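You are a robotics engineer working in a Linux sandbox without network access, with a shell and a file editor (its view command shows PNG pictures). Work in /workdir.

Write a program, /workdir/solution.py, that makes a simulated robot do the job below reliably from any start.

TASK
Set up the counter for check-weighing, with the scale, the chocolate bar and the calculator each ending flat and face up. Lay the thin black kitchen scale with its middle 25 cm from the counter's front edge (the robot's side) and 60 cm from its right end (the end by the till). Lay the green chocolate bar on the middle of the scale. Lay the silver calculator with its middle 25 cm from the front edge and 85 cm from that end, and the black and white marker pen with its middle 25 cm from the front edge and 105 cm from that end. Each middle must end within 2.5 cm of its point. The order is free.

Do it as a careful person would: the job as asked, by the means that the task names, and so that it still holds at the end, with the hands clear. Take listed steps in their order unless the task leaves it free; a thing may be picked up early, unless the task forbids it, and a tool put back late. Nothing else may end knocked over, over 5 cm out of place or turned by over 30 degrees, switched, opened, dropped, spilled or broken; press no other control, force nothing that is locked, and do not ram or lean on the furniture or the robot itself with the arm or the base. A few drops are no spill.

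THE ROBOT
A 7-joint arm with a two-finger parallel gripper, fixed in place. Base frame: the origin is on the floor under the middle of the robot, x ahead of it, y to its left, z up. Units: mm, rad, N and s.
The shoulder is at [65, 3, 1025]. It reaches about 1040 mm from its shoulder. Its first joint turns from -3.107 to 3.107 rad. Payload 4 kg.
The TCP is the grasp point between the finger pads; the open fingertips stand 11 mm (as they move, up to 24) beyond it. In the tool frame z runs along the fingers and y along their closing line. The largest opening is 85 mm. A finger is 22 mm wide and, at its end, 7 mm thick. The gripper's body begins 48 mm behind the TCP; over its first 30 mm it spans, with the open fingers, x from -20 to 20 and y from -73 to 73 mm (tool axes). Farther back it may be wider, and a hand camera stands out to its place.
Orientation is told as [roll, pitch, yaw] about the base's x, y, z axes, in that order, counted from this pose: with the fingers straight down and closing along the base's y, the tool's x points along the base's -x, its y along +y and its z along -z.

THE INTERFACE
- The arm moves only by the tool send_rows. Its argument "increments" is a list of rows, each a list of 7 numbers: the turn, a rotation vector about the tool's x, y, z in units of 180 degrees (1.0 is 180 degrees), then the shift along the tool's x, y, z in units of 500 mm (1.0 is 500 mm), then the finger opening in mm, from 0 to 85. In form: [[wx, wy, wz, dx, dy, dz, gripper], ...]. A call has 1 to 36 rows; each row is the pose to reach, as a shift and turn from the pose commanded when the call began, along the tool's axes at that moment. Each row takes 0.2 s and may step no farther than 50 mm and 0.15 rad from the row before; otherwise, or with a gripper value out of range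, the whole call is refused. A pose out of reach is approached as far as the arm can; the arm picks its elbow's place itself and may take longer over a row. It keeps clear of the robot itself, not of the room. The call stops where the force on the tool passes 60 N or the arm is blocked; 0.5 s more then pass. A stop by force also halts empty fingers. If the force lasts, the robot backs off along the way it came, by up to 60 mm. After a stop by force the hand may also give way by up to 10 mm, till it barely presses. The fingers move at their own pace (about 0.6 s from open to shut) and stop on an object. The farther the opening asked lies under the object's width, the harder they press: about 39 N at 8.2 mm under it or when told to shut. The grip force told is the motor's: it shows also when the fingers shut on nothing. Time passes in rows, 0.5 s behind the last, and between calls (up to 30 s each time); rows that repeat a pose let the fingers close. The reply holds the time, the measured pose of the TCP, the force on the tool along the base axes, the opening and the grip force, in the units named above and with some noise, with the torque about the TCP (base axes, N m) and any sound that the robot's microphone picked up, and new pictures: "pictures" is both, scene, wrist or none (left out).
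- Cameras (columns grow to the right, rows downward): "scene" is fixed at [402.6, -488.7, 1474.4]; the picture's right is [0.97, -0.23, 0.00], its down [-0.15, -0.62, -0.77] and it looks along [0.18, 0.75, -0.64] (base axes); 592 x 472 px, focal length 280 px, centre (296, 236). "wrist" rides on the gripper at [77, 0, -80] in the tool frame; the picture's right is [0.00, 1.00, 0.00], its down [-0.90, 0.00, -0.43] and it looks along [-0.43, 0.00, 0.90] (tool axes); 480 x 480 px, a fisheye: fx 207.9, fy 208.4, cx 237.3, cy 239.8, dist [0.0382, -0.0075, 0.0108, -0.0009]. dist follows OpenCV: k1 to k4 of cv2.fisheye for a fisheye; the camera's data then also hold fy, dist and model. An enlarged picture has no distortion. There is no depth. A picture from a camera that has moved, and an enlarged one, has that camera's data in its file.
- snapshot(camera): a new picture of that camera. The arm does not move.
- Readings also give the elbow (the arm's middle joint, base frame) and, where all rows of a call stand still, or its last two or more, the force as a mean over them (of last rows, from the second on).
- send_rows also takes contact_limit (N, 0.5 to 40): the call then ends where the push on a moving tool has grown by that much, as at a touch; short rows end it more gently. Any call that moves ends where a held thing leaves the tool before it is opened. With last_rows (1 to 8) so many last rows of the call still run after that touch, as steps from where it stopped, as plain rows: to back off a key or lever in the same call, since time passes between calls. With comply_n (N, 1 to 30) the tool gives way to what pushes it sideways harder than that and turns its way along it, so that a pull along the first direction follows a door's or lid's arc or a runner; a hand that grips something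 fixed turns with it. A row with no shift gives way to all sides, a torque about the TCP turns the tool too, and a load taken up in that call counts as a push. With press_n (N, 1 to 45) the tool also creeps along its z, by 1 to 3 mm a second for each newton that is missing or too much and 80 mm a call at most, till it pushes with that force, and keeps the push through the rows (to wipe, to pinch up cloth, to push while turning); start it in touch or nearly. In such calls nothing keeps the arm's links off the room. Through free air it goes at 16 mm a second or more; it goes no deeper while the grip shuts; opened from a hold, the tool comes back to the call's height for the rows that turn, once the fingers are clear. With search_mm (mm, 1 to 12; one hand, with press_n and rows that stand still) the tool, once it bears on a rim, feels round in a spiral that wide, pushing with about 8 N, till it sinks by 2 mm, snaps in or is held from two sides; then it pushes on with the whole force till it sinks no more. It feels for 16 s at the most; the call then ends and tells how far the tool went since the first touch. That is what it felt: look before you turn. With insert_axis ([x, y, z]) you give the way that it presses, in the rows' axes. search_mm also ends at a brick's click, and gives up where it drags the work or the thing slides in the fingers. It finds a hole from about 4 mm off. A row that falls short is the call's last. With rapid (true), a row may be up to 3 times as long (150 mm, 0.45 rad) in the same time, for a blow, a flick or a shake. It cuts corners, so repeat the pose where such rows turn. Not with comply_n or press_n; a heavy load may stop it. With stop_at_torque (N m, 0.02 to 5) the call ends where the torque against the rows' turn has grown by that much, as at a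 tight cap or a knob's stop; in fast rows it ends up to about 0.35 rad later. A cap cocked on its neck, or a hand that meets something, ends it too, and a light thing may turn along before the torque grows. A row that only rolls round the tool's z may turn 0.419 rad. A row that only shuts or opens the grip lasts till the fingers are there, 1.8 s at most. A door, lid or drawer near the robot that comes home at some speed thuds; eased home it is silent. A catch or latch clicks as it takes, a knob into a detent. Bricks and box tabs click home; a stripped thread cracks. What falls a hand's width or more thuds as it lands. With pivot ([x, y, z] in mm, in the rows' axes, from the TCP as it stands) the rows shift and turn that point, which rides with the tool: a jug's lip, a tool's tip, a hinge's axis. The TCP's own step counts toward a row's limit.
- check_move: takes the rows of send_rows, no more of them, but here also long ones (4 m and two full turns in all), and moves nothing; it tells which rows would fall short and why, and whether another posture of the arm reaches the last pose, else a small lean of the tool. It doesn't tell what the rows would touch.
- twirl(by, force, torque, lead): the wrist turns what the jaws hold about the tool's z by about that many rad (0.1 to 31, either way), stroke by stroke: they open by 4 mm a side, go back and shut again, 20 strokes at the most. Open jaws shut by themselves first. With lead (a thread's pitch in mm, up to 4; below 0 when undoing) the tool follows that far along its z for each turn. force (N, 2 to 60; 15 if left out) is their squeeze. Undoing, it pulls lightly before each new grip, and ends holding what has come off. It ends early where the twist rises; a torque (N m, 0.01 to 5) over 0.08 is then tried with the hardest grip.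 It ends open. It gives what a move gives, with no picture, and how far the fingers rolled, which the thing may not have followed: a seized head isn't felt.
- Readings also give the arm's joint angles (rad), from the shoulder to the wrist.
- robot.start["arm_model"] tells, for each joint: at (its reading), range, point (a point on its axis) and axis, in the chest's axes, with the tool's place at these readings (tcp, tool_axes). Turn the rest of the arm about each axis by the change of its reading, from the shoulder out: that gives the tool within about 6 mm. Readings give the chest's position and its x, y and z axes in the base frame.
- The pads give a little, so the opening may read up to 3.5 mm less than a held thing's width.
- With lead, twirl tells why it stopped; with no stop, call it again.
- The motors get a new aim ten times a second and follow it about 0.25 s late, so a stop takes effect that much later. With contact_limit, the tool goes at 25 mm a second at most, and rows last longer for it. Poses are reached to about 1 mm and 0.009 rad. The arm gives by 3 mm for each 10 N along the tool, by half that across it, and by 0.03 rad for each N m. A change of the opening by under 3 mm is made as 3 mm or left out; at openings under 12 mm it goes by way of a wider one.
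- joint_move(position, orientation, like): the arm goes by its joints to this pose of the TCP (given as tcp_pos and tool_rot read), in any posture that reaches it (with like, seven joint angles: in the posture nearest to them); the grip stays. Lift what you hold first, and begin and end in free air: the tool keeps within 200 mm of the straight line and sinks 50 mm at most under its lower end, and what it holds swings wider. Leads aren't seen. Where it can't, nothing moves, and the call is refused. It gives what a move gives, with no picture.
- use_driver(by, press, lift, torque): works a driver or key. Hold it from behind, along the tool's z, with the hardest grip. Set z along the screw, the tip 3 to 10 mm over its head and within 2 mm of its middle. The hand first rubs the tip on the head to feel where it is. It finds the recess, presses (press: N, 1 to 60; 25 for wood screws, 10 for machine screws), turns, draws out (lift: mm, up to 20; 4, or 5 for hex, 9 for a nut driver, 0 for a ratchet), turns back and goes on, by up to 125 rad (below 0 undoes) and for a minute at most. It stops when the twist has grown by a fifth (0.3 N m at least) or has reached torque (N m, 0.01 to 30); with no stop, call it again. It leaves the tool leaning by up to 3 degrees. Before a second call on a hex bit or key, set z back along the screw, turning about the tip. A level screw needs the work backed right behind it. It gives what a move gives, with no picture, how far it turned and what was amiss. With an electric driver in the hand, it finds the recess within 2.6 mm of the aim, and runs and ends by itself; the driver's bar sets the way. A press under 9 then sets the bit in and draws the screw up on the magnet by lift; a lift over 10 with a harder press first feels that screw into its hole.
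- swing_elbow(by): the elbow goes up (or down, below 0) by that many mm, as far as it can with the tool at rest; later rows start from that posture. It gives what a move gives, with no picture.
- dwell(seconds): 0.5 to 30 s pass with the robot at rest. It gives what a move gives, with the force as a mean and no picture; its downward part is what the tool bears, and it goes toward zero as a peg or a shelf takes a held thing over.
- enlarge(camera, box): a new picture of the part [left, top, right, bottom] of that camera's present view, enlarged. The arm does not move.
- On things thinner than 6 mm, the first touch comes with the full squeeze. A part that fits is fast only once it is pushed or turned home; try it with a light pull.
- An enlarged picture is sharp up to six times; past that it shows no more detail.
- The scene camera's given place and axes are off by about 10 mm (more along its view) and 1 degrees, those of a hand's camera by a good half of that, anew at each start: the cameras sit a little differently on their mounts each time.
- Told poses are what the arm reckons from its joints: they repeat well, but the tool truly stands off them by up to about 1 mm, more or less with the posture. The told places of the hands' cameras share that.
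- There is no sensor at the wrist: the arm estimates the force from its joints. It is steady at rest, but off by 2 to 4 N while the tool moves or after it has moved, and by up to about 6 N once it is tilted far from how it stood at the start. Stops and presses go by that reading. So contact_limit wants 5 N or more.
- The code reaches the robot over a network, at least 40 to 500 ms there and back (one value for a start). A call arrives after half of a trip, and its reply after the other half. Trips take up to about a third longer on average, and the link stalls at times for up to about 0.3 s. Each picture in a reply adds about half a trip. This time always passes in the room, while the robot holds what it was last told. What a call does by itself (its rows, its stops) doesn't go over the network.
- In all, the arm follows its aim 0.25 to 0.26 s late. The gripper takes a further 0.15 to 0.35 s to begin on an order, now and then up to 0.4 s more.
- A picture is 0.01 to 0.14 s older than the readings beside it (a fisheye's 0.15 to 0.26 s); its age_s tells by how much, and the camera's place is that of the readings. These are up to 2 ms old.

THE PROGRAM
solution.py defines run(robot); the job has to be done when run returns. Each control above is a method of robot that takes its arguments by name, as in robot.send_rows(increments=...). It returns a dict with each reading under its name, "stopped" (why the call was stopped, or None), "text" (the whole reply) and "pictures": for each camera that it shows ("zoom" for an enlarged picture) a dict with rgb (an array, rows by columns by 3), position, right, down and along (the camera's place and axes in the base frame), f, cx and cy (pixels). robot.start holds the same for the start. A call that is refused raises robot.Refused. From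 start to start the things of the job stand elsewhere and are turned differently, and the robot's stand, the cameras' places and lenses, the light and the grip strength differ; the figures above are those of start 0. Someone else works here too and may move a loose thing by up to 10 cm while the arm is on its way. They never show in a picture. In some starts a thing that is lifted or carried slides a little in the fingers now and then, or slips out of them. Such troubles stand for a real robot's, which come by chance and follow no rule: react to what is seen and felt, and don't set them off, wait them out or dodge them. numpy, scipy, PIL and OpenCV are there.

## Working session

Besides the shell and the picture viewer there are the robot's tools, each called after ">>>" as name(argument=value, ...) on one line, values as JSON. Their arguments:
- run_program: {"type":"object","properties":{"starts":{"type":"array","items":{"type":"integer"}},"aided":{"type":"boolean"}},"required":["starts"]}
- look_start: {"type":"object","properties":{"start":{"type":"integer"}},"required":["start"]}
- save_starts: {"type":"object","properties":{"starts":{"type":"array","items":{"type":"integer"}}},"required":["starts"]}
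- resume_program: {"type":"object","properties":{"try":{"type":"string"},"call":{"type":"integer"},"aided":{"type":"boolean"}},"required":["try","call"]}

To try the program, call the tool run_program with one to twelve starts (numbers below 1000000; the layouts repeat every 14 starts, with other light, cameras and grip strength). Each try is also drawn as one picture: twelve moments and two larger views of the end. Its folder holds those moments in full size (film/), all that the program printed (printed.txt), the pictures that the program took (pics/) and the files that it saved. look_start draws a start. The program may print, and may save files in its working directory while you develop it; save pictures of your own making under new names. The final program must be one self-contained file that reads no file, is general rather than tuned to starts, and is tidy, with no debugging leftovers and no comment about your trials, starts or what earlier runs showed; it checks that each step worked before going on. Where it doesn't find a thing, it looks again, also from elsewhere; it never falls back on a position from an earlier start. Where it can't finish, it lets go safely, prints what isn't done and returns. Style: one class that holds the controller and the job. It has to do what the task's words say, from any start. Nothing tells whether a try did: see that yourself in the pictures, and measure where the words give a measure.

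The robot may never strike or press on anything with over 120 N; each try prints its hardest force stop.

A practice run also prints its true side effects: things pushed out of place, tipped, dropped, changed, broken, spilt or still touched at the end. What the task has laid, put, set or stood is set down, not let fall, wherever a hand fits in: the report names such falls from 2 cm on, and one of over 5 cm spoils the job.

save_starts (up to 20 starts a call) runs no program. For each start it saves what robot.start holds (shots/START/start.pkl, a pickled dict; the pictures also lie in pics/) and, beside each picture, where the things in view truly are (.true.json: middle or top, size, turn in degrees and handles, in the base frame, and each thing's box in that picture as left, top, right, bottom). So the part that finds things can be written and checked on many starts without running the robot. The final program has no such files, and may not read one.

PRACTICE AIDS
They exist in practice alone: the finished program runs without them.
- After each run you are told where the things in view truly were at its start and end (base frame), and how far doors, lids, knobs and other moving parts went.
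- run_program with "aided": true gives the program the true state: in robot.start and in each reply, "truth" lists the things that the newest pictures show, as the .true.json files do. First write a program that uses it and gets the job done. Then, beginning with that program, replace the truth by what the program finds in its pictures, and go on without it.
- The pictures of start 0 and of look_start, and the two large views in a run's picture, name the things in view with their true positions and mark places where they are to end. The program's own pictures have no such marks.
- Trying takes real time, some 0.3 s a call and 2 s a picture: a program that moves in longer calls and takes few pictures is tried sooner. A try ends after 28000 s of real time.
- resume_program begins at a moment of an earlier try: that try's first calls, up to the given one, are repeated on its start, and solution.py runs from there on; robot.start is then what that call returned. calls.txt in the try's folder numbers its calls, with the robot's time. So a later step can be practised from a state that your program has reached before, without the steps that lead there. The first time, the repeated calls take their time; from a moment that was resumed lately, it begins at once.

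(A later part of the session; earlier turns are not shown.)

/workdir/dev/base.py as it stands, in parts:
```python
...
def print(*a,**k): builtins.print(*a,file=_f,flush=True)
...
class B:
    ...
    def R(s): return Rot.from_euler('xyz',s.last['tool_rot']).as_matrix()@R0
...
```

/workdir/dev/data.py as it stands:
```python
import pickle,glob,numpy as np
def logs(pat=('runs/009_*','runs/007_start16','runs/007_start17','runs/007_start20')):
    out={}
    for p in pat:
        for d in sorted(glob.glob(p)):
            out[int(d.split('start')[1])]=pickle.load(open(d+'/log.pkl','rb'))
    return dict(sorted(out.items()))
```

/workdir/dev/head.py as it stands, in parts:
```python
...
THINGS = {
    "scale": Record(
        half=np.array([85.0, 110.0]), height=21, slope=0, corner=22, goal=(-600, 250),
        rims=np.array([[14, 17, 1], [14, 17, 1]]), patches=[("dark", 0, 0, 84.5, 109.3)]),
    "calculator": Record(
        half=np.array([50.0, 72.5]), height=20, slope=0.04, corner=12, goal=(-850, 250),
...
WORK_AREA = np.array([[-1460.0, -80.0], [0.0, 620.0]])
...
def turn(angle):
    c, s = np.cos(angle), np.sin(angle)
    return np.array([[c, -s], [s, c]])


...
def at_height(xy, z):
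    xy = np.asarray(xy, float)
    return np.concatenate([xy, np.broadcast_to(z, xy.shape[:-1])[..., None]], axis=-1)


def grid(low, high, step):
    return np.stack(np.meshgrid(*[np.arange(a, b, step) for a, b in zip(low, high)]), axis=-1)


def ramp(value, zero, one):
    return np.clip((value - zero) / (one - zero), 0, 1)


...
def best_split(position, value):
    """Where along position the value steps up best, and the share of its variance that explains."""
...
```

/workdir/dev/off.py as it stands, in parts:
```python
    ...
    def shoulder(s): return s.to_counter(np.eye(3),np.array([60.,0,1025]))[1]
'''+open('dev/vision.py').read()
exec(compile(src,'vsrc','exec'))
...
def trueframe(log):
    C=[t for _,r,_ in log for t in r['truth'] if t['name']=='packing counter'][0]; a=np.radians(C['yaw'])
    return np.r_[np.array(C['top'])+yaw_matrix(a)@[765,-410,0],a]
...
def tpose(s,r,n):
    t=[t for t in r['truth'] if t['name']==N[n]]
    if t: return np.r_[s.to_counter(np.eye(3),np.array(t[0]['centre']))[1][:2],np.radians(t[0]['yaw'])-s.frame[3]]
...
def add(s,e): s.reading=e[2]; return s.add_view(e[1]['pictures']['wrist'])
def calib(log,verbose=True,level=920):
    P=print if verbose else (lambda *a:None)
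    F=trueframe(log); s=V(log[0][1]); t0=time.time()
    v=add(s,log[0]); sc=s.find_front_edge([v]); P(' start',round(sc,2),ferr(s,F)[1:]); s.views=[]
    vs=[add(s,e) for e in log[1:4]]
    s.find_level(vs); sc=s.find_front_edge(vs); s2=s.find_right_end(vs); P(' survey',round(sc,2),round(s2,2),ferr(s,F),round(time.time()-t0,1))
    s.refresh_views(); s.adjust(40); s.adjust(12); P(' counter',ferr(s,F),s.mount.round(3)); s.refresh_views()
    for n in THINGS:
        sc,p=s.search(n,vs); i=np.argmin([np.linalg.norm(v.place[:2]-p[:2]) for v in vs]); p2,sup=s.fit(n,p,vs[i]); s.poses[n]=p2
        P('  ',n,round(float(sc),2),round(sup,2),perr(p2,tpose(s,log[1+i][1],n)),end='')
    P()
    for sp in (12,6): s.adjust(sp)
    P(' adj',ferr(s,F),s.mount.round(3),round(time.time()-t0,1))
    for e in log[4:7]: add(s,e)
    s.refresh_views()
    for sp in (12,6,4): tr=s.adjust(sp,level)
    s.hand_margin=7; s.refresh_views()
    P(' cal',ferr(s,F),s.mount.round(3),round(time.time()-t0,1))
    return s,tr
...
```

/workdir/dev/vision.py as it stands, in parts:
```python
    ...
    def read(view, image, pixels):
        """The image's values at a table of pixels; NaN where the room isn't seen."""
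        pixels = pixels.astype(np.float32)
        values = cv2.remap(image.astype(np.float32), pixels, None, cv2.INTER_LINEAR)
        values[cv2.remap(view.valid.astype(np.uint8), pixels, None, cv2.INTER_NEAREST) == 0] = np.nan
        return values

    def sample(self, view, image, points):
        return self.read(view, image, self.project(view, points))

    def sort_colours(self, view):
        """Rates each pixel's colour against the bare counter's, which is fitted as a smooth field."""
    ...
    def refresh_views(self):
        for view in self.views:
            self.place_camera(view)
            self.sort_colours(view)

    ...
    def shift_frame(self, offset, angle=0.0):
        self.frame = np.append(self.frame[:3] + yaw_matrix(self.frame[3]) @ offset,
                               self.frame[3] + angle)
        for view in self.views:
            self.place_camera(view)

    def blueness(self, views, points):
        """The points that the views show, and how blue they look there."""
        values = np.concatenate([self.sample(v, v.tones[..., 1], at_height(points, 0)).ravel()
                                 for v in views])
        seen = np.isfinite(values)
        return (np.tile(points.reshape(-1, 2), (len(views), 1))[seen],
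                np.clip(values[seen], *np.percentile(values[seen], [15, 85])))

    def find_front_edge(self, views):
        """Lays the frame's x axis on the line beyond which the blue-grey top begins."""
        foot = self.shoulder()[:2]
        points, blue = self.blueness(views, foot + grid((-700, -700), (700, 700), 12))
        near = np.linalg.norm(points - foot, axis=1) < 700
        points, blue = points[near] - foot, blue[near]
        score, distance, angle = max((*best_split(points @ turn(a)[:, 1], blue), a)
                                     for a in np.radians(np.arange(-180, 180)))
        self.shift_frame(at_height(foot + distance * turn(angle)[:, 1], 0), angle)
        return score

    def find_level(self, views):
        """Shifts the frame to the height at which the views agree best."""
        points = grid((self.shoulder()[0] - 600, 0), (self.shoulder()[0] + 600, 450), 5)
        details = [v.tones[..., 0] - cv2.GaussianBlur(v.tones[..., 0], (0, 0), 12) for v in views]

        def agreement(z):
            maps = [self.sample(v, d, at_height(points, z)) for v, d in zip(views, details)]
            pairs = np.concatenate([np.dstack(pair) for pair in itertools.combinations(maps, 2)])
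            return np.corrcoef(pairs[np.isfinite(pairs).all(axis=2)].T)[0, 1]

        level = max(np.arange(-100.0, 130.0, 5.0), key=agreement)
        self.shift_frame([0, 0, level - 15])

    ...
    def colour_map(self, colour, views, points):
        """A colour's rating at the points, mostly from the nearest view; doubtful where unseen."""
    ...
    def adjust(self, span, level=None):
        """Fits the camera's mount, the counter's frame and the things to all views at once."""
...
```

```bash
cd /workdir; python3 - <<'E'
v=open('dev/vision.py').read()
a=v.index("    def blueness("); b=v.index("    def find_level")
v=v[:a]+'''    def blueness(self, views, points):
        """The points that the views show, and how much they look like the blue-grey top."""
        places, ratings = [], []
        for view in views:
            blue = self.sample(view, cv2.blur(view.tones[..., 1], (3, 3)), at_height(points, 0))
            seen = np.isfinite(blue)
            if seen.any():
                places.append(points[seen])
                ratings.append(ramp(blue[seen] - np.percentile(blue[seen], 85), -0.19, -0.09))
        return np.concatenate(places), np.concatenate(ratings)

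    def find_front_edge(self, views, points):
        """Lays the frame's x axis on the line across the points beyond which the top begins."""
        foot = self.shoulder()[:2]
        points, blue = self.blueness(views, points)
        score, distance, angle = max((*best_split((points - foot) @ turn(a)[:, 1], blue), a)
                                     for a in np.radians(np.arange(-180, 180)))
        self.shift_frame(at_height(foot + distance * turn(angle)[:, 1], 0), angle)
        return score

'''+v[b:]
open('dev/vision.py','w').write(v)
o=open('dev/off.py').read()
o=o.replace('s.adjust(40); s.adjust(12);','s.adjust(40,s.frame[2]); s.adjust(12,s.frame[2]);')
o=o.replace('s.find_front_edge([v])','s.find_front_edge([v],s.reading["tcp_pos"][:2]+grid((-400,-400),(400,400),8))').replace('s.find_front_edge(vs)','s.find_front_edge(vs,grid((-550,-150),(550,200),8))')
open('dev/off.py','w').write(o)
E
python3 dev/off.py > /tmp/o.txt; grep -v 'search' /tmp/o.txt
```

```text
0
 start 0.89 [-12.8 -20.    0. ]
 survey 0.77 0.82 [2.9 0.7 0.  1. ] 0.5
 counter [-1.9  2.   0.   0.4] [-1.167 -3.415  0.356  0.004 -0.002  0.001]
   scale 0.68 1.0 [-4.   0.   0.3]   calculator 0.45 1.0 [-5.5 -3.1  0.7]   pen 0.87 1.0 [-2.  -2.9  0.3]   bar 0.78 0.85 [-3.4  1.1  0.3]
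 adj [-0.6  1.7  1.8  0.3] [-0.625 -5.097 -0.279  0.005  0.001  0.004] 1.8
 cal [-0.5 -1.  -0.   0.1] [ 0.891 -4.109  2.525  0.006  0.002  0.007] 2.6
1
 start 0.91 [-35.2 -20.    0. ]
 survey 0.71 0.74 [ 2.7 -1.2  0.   0. ] 0.4
 counter [2.1 3.2 0.  0.1] [ 0.612 -1.572  0.374  0.005 -0.004 -0.002]
   scale 0.6 0.53 [ -7.6  26.5 -89.8]   calculator 0.26 1.0 [ 0.4 -0.4  0.1]   pen 0.74 1.0 [-0.6  1.9  0.1]   bar 0.82 1.0 [1.3 1.4 0.4]
 adj [ 1.7  3.1 -0.1  0.2] [ 0.523 -1.507 -0.06   0.004 -0.005 -0.002] 1.6
 cal [3.5 0.3 0.  0. ] [ 1.926  0.049 -1.05   0.007 -0.004 -0.   ] 2.5
4
 start 0.85 [-40.1 -20.    0. ]
 survey 0.77 0.9 [ 8.8 23.3 -5.   3. ] 0.4
 counter [-10.3 -17.7  -5.    0. ] [ 4.379 15.089 -4.28  -0.017 -0.002 -0.003]
   scale 0.18 0.0 [-579.3 -275.   -90. ]   calculator 0.16 0.0 [-539.1  468.5   45. ]   pen 0.46 0.5 [1014.9  510.9   65.5]   bar 0.86 0.96 [-11.8 -16.5  -0.7]
 adj [  2.8 -16.2 -21.8   0.1] [ 3.679  9.792  2.121 -0.014 -0.001 -0.004] 1.5
 cal [ -9.8 -23.5  -0.   -0.5] [ 8.169 16.784 -6.675 -0.015 -0.     0.006] 2.3
5
 start 0.75 [-10.9 -20.    0. ]
 survey 0.8 0.84 [ 8.7  7.1 -5.   0. ] 0.5
 counter [ 7.1  9.1 -5.   0.2] [ 3.947 -0.333  0.349 -0.     0.005 -0.009]
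   scale 0.66 0.98 [-4.7  9.6  0.2]   calculator 0.59 0.0 [-7.5  8.1  0.2]   pen 0.7 1.0 [-8.6  5.8  0.4]   bar 0.86 1.0 [ 1.3  9.9 -0.2]
 adj [ 4.   6.8 -2.5  0.2] [ 4.088  2.728  0.259  0.001  0.006 -0.008] 1.6
 cal [ 0.1  1.4 -0.   0. ] [ 5.976  6.097 -0.558 -0.002  0.007 -0.008] 2.4
7
 start 0.9 [-36.2 -20.   -1. ]
 survey 0.85 0.85 [  3.9 -23.2 -15.   -1. ] 0.4
 counter [  7.9   1.6 -15.   -0.1] [ 1.667 -4.652  0.384  0.007 -0.    -0.006]
   scale 0.79 1.0 [1.9 4.2 0.1]   calculator 0.45 1.0 [-0.6  3.8  0.6]   pen 0.72 1.0 [-1.8  5.4 -0. ]   bar 0.87 1.0 [ 4.8  4.6 -0.9]
 adj [  6.4   5.2 -13.3   0.1] [ 0.408 -5.29  -0.465  0.007 -0.002 -0.009] 1.6
 cal [ 0.8 -1.2 -0.1 -0.1] [  0.639  -1.588 -10.537   0.002   0.001  -0.007] 2.5
8
 start 0.89 [-21.3 -20.    0. ]
 survey 0.83 0.9 [ 9.4 -3.3  0.   0. ] 0.4
 counter [2.5 6.4 0.  0.2] [-2.06   0.052  0.238 -0.    -0.001  0.005]
   scale 0.55 0.2 [ -4.1   9.5 -70.6]   calculator 0.32 1.0 [-0.8  3.1  0.4]   pen 0.69 1.0 [-2.   2.   0.2]   bar 0.77 0.96 [ 1.5  5.  -0.6]
 adj [-2.1  4.6  3.2  0.2] [-2.212  1.761  0.037 -0.002 -0.001  0.007] 1.7
 cal [-0.3  2.1  0.   0.1] [-1.369  1.603  2.068 -0.003  0.001  0.009] 2.6
9
 start 0.78 [-14. -20.  -1.]
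 survey 0.66 0.94 [ 2.6 19.8 -5.   1. ] 0.4
 counter [ 3.2  9.  -5.   0.6] [ 2.831  1.272  0.064 -0.002  0.002 -0.006]
   scale 0.68 0.51 [-7.9 10.1  0.1]   calculator 0.4 0.85 [-2.9  3.  -0.5]   pen 0.77 1.0 [-9.1 -0.6  0.5]   bar 0.75 0.82 [-4.4  7.8 -1.2]
 adj [-2.5  7.4  5.1  0.3] [ 3.897  3.159 -0.072  0.001  0.008 -0.003] 1.6
 cal [-1.9  2.1  0.   0. ] [5.999 7.373 5.374 0.006 0.009 0.001] 2.5
10
 start 0.81 [-12.3 -20.    0. ]
 survey 0.83 0.86 [  4.  -13.5  15.   -1. ] 0.4
 counter [ 4.4  1.1 15.  -0.2] [ 0.506 -0.072  0.263  0.003 -0.004 -0.002]
   scale 0.62 0.95 [ 2.3  6.3 -0.4]   calculator 0.62 1.0 [3.  3.4 0.2]   pen 0.7 1.0 [-0.2  4.1  0. ]   bar 0.85 0.98 [3.8 2.4 0.1]
 adj [ 2.6 -0.2 15.6 -0.2] [ 0.681  0.915  0.014  0.001 -0.005 -0.001] 1.6
 cal [1.5 2.3 0.1 0. ] [-1.434  0.852 15.485  0.002 -0.005 -0.005] 2.4
11
 start 0.9 [-38.3 -20.    0. ]
 survey 0.8 0.85 [ 4.9 -4.3  0.   0. ] 0.5
 counter [-1.9  4.4  0.   0.1] [ 0.848 -0.818  0.257  0.003 -0.    -0.003]
   scale 0.73 1.0 [-1.3  1.6  0. ]   calculator 0.7 1.0 [-1.   0.7  0.4]   pen 0.79 1.0 [0.6 1.2 0.1]   bar 0.82 0.96 [ 0.2  1.9 -0.3]
 adj [ 0.8  2.3 -2.6  0.1] [ 0.476 -0.691  0.002  0.003  0.002 -0.002] 1.7
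 cal [ 0.2  2.6 -0.   0.1] [-0.583  0.601 -1.967  0.005  0.004 -0.002] 2.5
12
 start 0.82 [ -6.5 -20.    0. ]
 survey 0.72 0.84 [-3.3 -4.5  0.   0. ] 0.5
 counter [-0.9  3.   0.   0.4] [ 1.275 -1.829  0.28   0.001  0.003 -0.004]
   scale 0.8 1.0 [-4.6  0.9  0.5]   calculator 0.49 0.95 [-0.7 -5.  -0.6]   pen 0.76 1.0 [-4.3 -4.1  0.4]   bar 0.83 0.98 [-3.1  2.9 -0.5]
 adj [-0.1  0.2  3.   0.1] [ 2.999 -2.539 -0.19   0.001  0.007  0.001] 1.7
 cal [-0.6 -0.9  0.   0. ] [ 3.591 -1.797  3.167  0.002  0.007  0.002] 2.5
13
 start 0.89 [-16.2 -20.    0. ]
 survey 0.79 0.85 [20.7 -6.2 -5.   0. ] 0.4
 counter [16.6  0.5 -5.  -0.1] [ 3.855 -0.689  0.272 -0.004  0.004 -0.01 ]
   scale 0.7 0.5 [3.6 7.  0.4]   calculator 0.52 1.0 [ 6.1  8.6 -0. ]   pen 0.8 1.0 [-1.1  6.6  0.2]   bar 0.84 0.89 [ 9.7  4.  -0.6]
 adj [4.7 2.7 2.1 0.1] [ 2.87  -1.756  0.037 -0.014  0.    -0.01 ] 1.5
 cal [ 2.7 -0.1 -0.  -0. ] [ 3.379  0.03   3.12  -0.015  0.001 -0.009] 2.3
16
 start 0.88 [ -7. -20.   0.]
 survey 0.76 0.83 [ 18.5  -5.  -10.    0. ] 0.4
 counter [  7.8   0.3 -10.    0.1] [-2.284  0.801  0.129 -0.002 -0.004  0.005]
   scale 0.63 0.61 [-20.7  28.  -89.9]   calculator 0.61 1.0 [0.5 1.2 0.4]   pen 0.76 1.0 [-0.2  2.1  0.3]   bar 0.85 1.0 [ 5.3  1.8 -1. ]
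 adj [ 5.5 -0.8 -5.6 -0.1] [-2.194  1.623 -0.008  0.    -0.     0.007] 1.5
 cal [ 4.6  0.8 -0.   0.1] [-4.596  6.417 -3.565  0.009  0.001  0.004] 2.2
17
 start 0.87 [-27.3 -20.    0. ]
 survey 0.79 0.87 [  7.2  -1.3 -10.    0. ] 0.4
 counter [  5.2  -1.3 -10.   -0. ] [ 1.894 -0.094  0.244 -0.001  0.001 -0.004]
   scale 0.66 0.87 [ 1.7  0.9 -0.2]   calculator 0.71 1.0 [0.9 0.6 0.4]   pen 0.72 0.0 [ 3.6  2.8 -0. ]   bar 0.86 0.96 [0.1 0.6 0.1]
 adj [ 2.6 -0.7 -7.3 -0.1] [ 2.534 -1.147  0.116 -0.002 -0.    -0.003] 1.5
 cal [ 2.2  2.3 -0.   0.1] [ 0.747 -4.155 -7.079 -0.006  0.001 -0.005] 2.3
20
 start 0.96 [-41.2 -20.    0. ]
 survey 0.79 0.86 [ 37.1   0.8 -15.    0. ] 0.4
 counter [ 26.8  -0.8 -15.   -0.2] [ 1.46   3.013 -0.029  0.002 -0.007 -0.003]
   scale 0.58 0.94 [2.1 7.6 0.8]   calculator 0.33 0.98 [3.9 8.1 0.9]   pen 0.75 1.0 [-3.9  7.2  0.2]   bar 0.73 0.89 [11.1 13.3  0.5]
 adj [ 1.7  2.1 -4.3  0.2] [ 1.93   5.517 -0.026 -0.008 -0.019 -0.006] 1.5
 cal [ 1.1  1.5 -0.   0.2] [ 1.135  5.632 -3.581 -0.008 -0.017 -0.005] 2.3
```

```bash
cd /workdir; cat > dev/v6.py <<'E'
import sys; sys.path.insert(0,'dev')
from off import *
out=[]
for k in map(int,sys.argv[1:]):
    log=logs()[k]; s=V(log[0][1]); s.frame=trueframe(log)
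    vs=[add(s,e) for e in log[1:4]]; s.refresh_views()
    g=at_height(grid(*WORK_AREA,3)[::-1],15)
    m={c:s.colour_map(c,vs,g) for c in vs[0].colours}
    out.append(np.hstack([np.dstack([m[c]]*3) for c in ('dark','light','red')]+[np.dstack([m['counter'],m['green'],m['red']])]))
cv2.imwrite('/tmp/m.png',255*np.vstack(out))
E
python3 dev/v6.py 1 8 16 20 9
```

```text
[ WARN:0@1.512] global loadsave.cpp:1063 imwrite_ Unsupported depth image for selected encoder is fallbacked to CV_8U.
```

View /tmp/m.png

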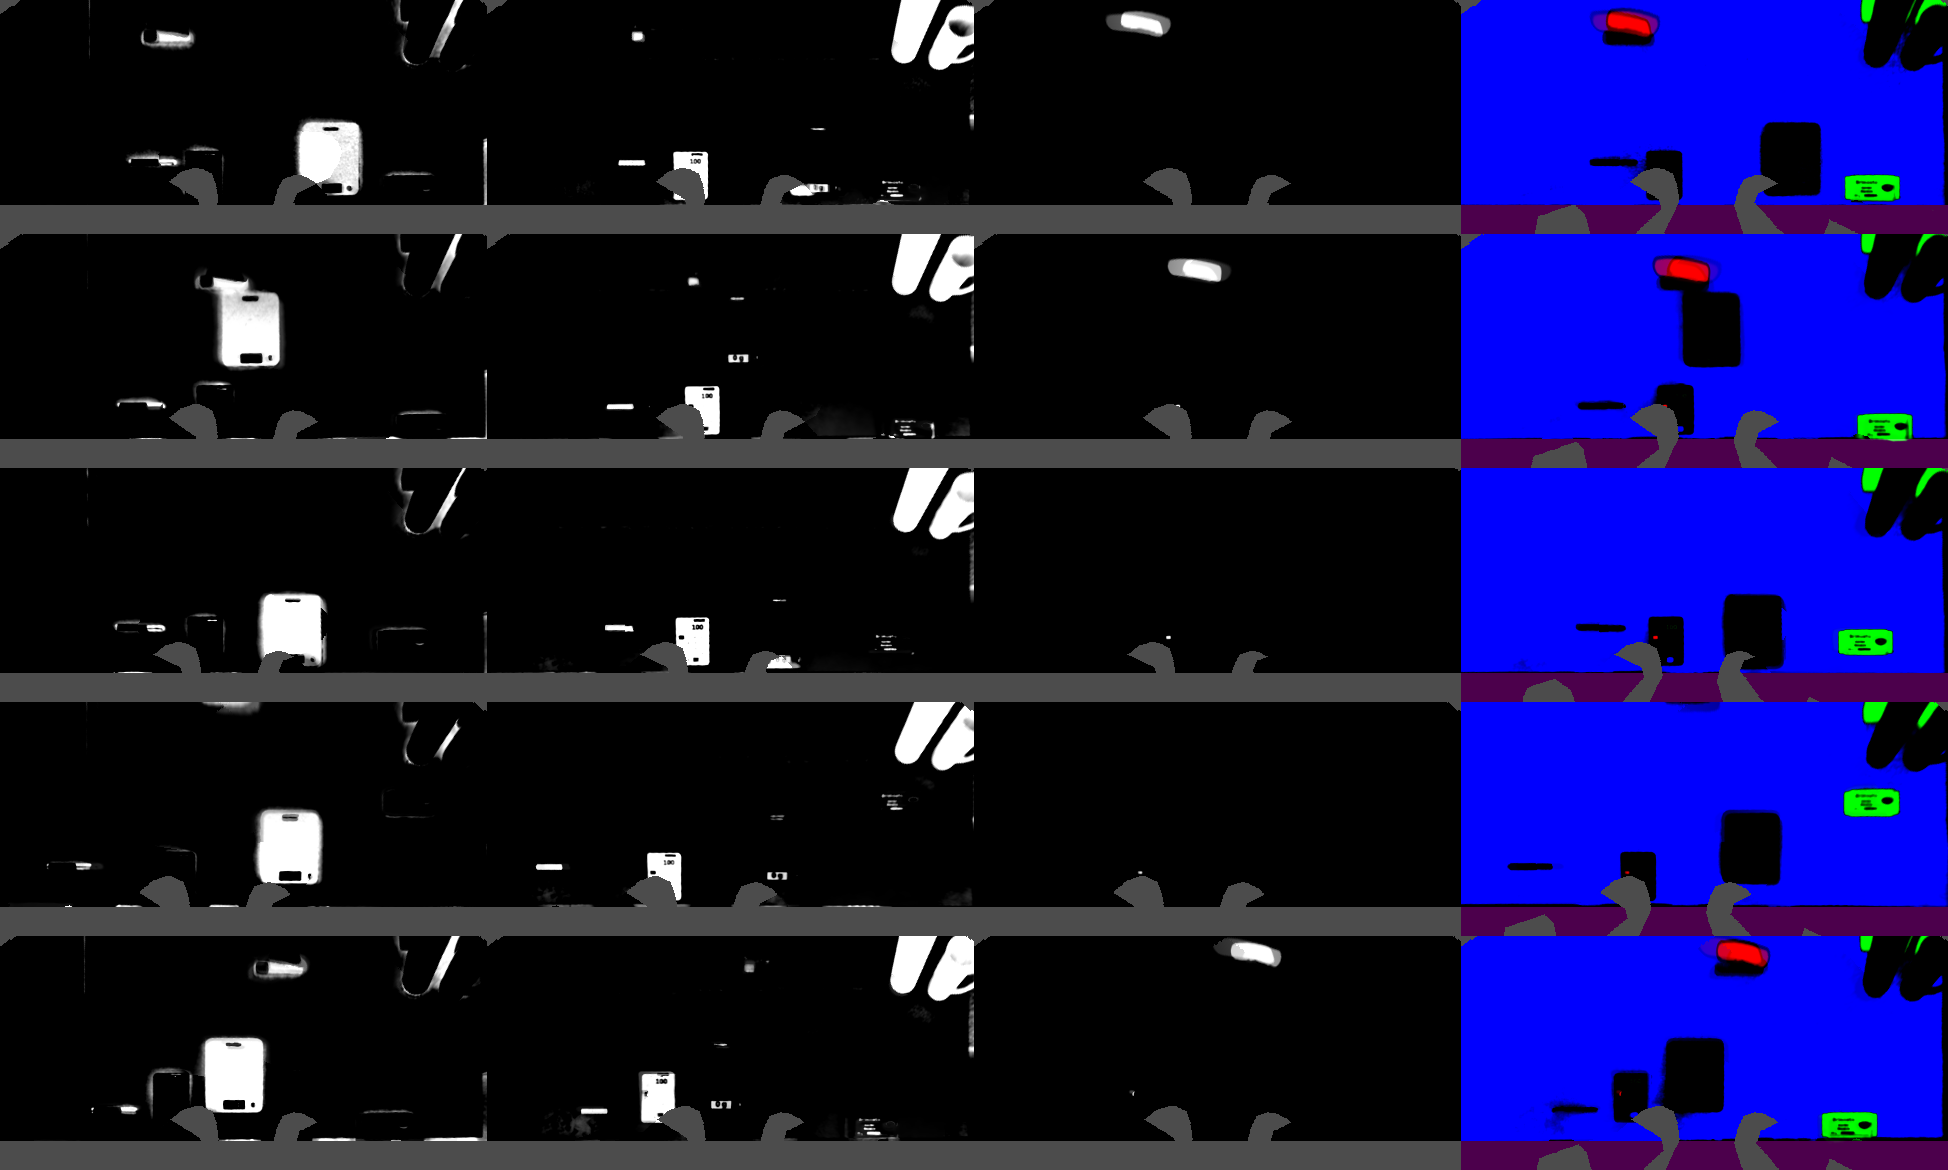

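```bash
cd /workdir; cat > dev/v7.py <<'E'
import sys; sys.path.insert(0,'dev')
from off import *
np.set_printoptions(suppress=True,linewidth=250,precision=2)
M=pickle.load(open('dev/mounts.pkl','rb')); out=[]
for k in (0,8,12,13,16,10):
    log=logs()[k]; s=V(log[0][1]); s.frame=trueframe(log); s.mount=M[k]; s.hand_margin=7; R=[]; row=[]
    for e in log[1:]:
        v=add(s,e); s.sort_colours(v)
        g=at_height(grid((-1400,30),(-30,420),4),0); t=s.sample(v,v.tones,g); ok=np.isfinite(t[...,0])&(np.linalg.norm(g[...,:2]-v.place[:2],axis=2)<v.place[2]*.9)
        for n in N:
            p=tpose(s,e[1],n)
            if p is not None: ok&=(np.abs((g[...,:2]-p[:2])@turn(p[2]))-THINGS[n].half).max(2)>25
        R.append(np.median(t[ok],axis=0))
        if e[0] in('hover kitchen scale','hover marker pen','hover calculator'):
            row+= [v.lens['rgb'][...,::-1],(255*np.dstack([v.colours['counter'],v.colours['light'],v.colours['dark']])*v.valid[...,None]).astype(np.uint8)]
    print(k); print(np.array(R).T); out.append(cv2.resize(np.hstack(row),None,fx=.66,fy=.66,interpolation=cv2.INTER_AREA))
cv2.imwrite('/tmp/m.png',np.vstack(out))
E
python3 dev/v7.py
```

```text
0
[[4.54 4.52 4.64 4.7  4.7  4.63 4.75 4.76 4.69 4.77 4.68  nan 4.58 4.53]
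 [0.3  0.31 0.3  0.3  0.31 0.3  0.3  0.29 0.3  0.26 0.28  nan 0.31 0.31]
 [0.   0.01 0.   0.   0.   0.   0.   0.   0.   0.   0.    nan 0.   0.01]]
8
[[4.52 4.53 4.71 4.81 4.83 4.7  4.7  4.72 4.7  4.64 4.66  nan 4.47 4.45]
 [0.26 0.26 0.26 0.23 0.26 0.25 0.27 0.24 0.27 0.24 0.25  nan 0.28 0.29]
 [0.01 0.02 0.01 0.01 0.01 0.01 0.01 0.01 0.01 0.01 0.01  nan 0.02 0.02]]
12
[[4.64 4.73 4.8  4.9  4.8  4.87 4.84 4.99 4.8  4.76 4.77 4.78 4.72 4.66]
 [0.3  0.3  0.3  0.27 0.31 0.3  0.31 0.28 0.31 0.29 0.3  0.27 0.3  0.3 ]
 [0.01 0.01 0.01 0.01 0.01 0.01 0.01 0.01 0.01 0.01 0.01 0.01 0.01 0.01]]
13
[[4.58 4.61 4.7  4.94 4.71 4.84 4.71 4.86 4.75 4.72 4.68 4.5  4.63 4.72]
 [0.18 0.19 0.16 0.13 0.16 0.14 0.16 0.16 0.15 0.14 0.17 0.15 0.19 0.18]
 [0.01 0.01 0.01 0.01 0.01 0.01 0.01 0.01 0.01 0.01 0.01 0.01 0.01 0.01]]
16
[[4.56 4.58 4.45 4.5  4.6  4.55 4.62 4.77 4.66 4.69 4.6  4.57 4.58 4.35]
 [0.24 0.25 0.25 0.25 0.25 0.23 0.24 0.2  0.24 0.21 0.25 0.24 0.25 0.25]
 [0.   0.   0.   0.   0.   0.   0.   0.   0.   0.   0.   0.   0.   0.  ]]
10
[[ 4.58  4.59  4.79  4.71  4.82  4.79  4.84  4.81  4.82  4.66  4.71   nan  4.64  4.53]
 [ 0.22  0.21  0.22  0.21  0.22  0.21  0.23  0.21  0.22  0.2   0.2    nan  0.19  0.19]
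 [-0.01 -0.01 -0.01 -0.01 -0.01 -0.01 -0.01 -0.01 -0.01 -0.02 -0.01   nan -0.01 -0.01]]
numpy/_core/fromnumeric.py:3860: RuntimeWarning: Mean of empty slice.
  return _methods._mean(a, axis=axis, dtype=dtype,
numpy/_core/_methods.py:136: RuntimeWarning: invalid value encountered in divide
  ret = um.true_divide(
```

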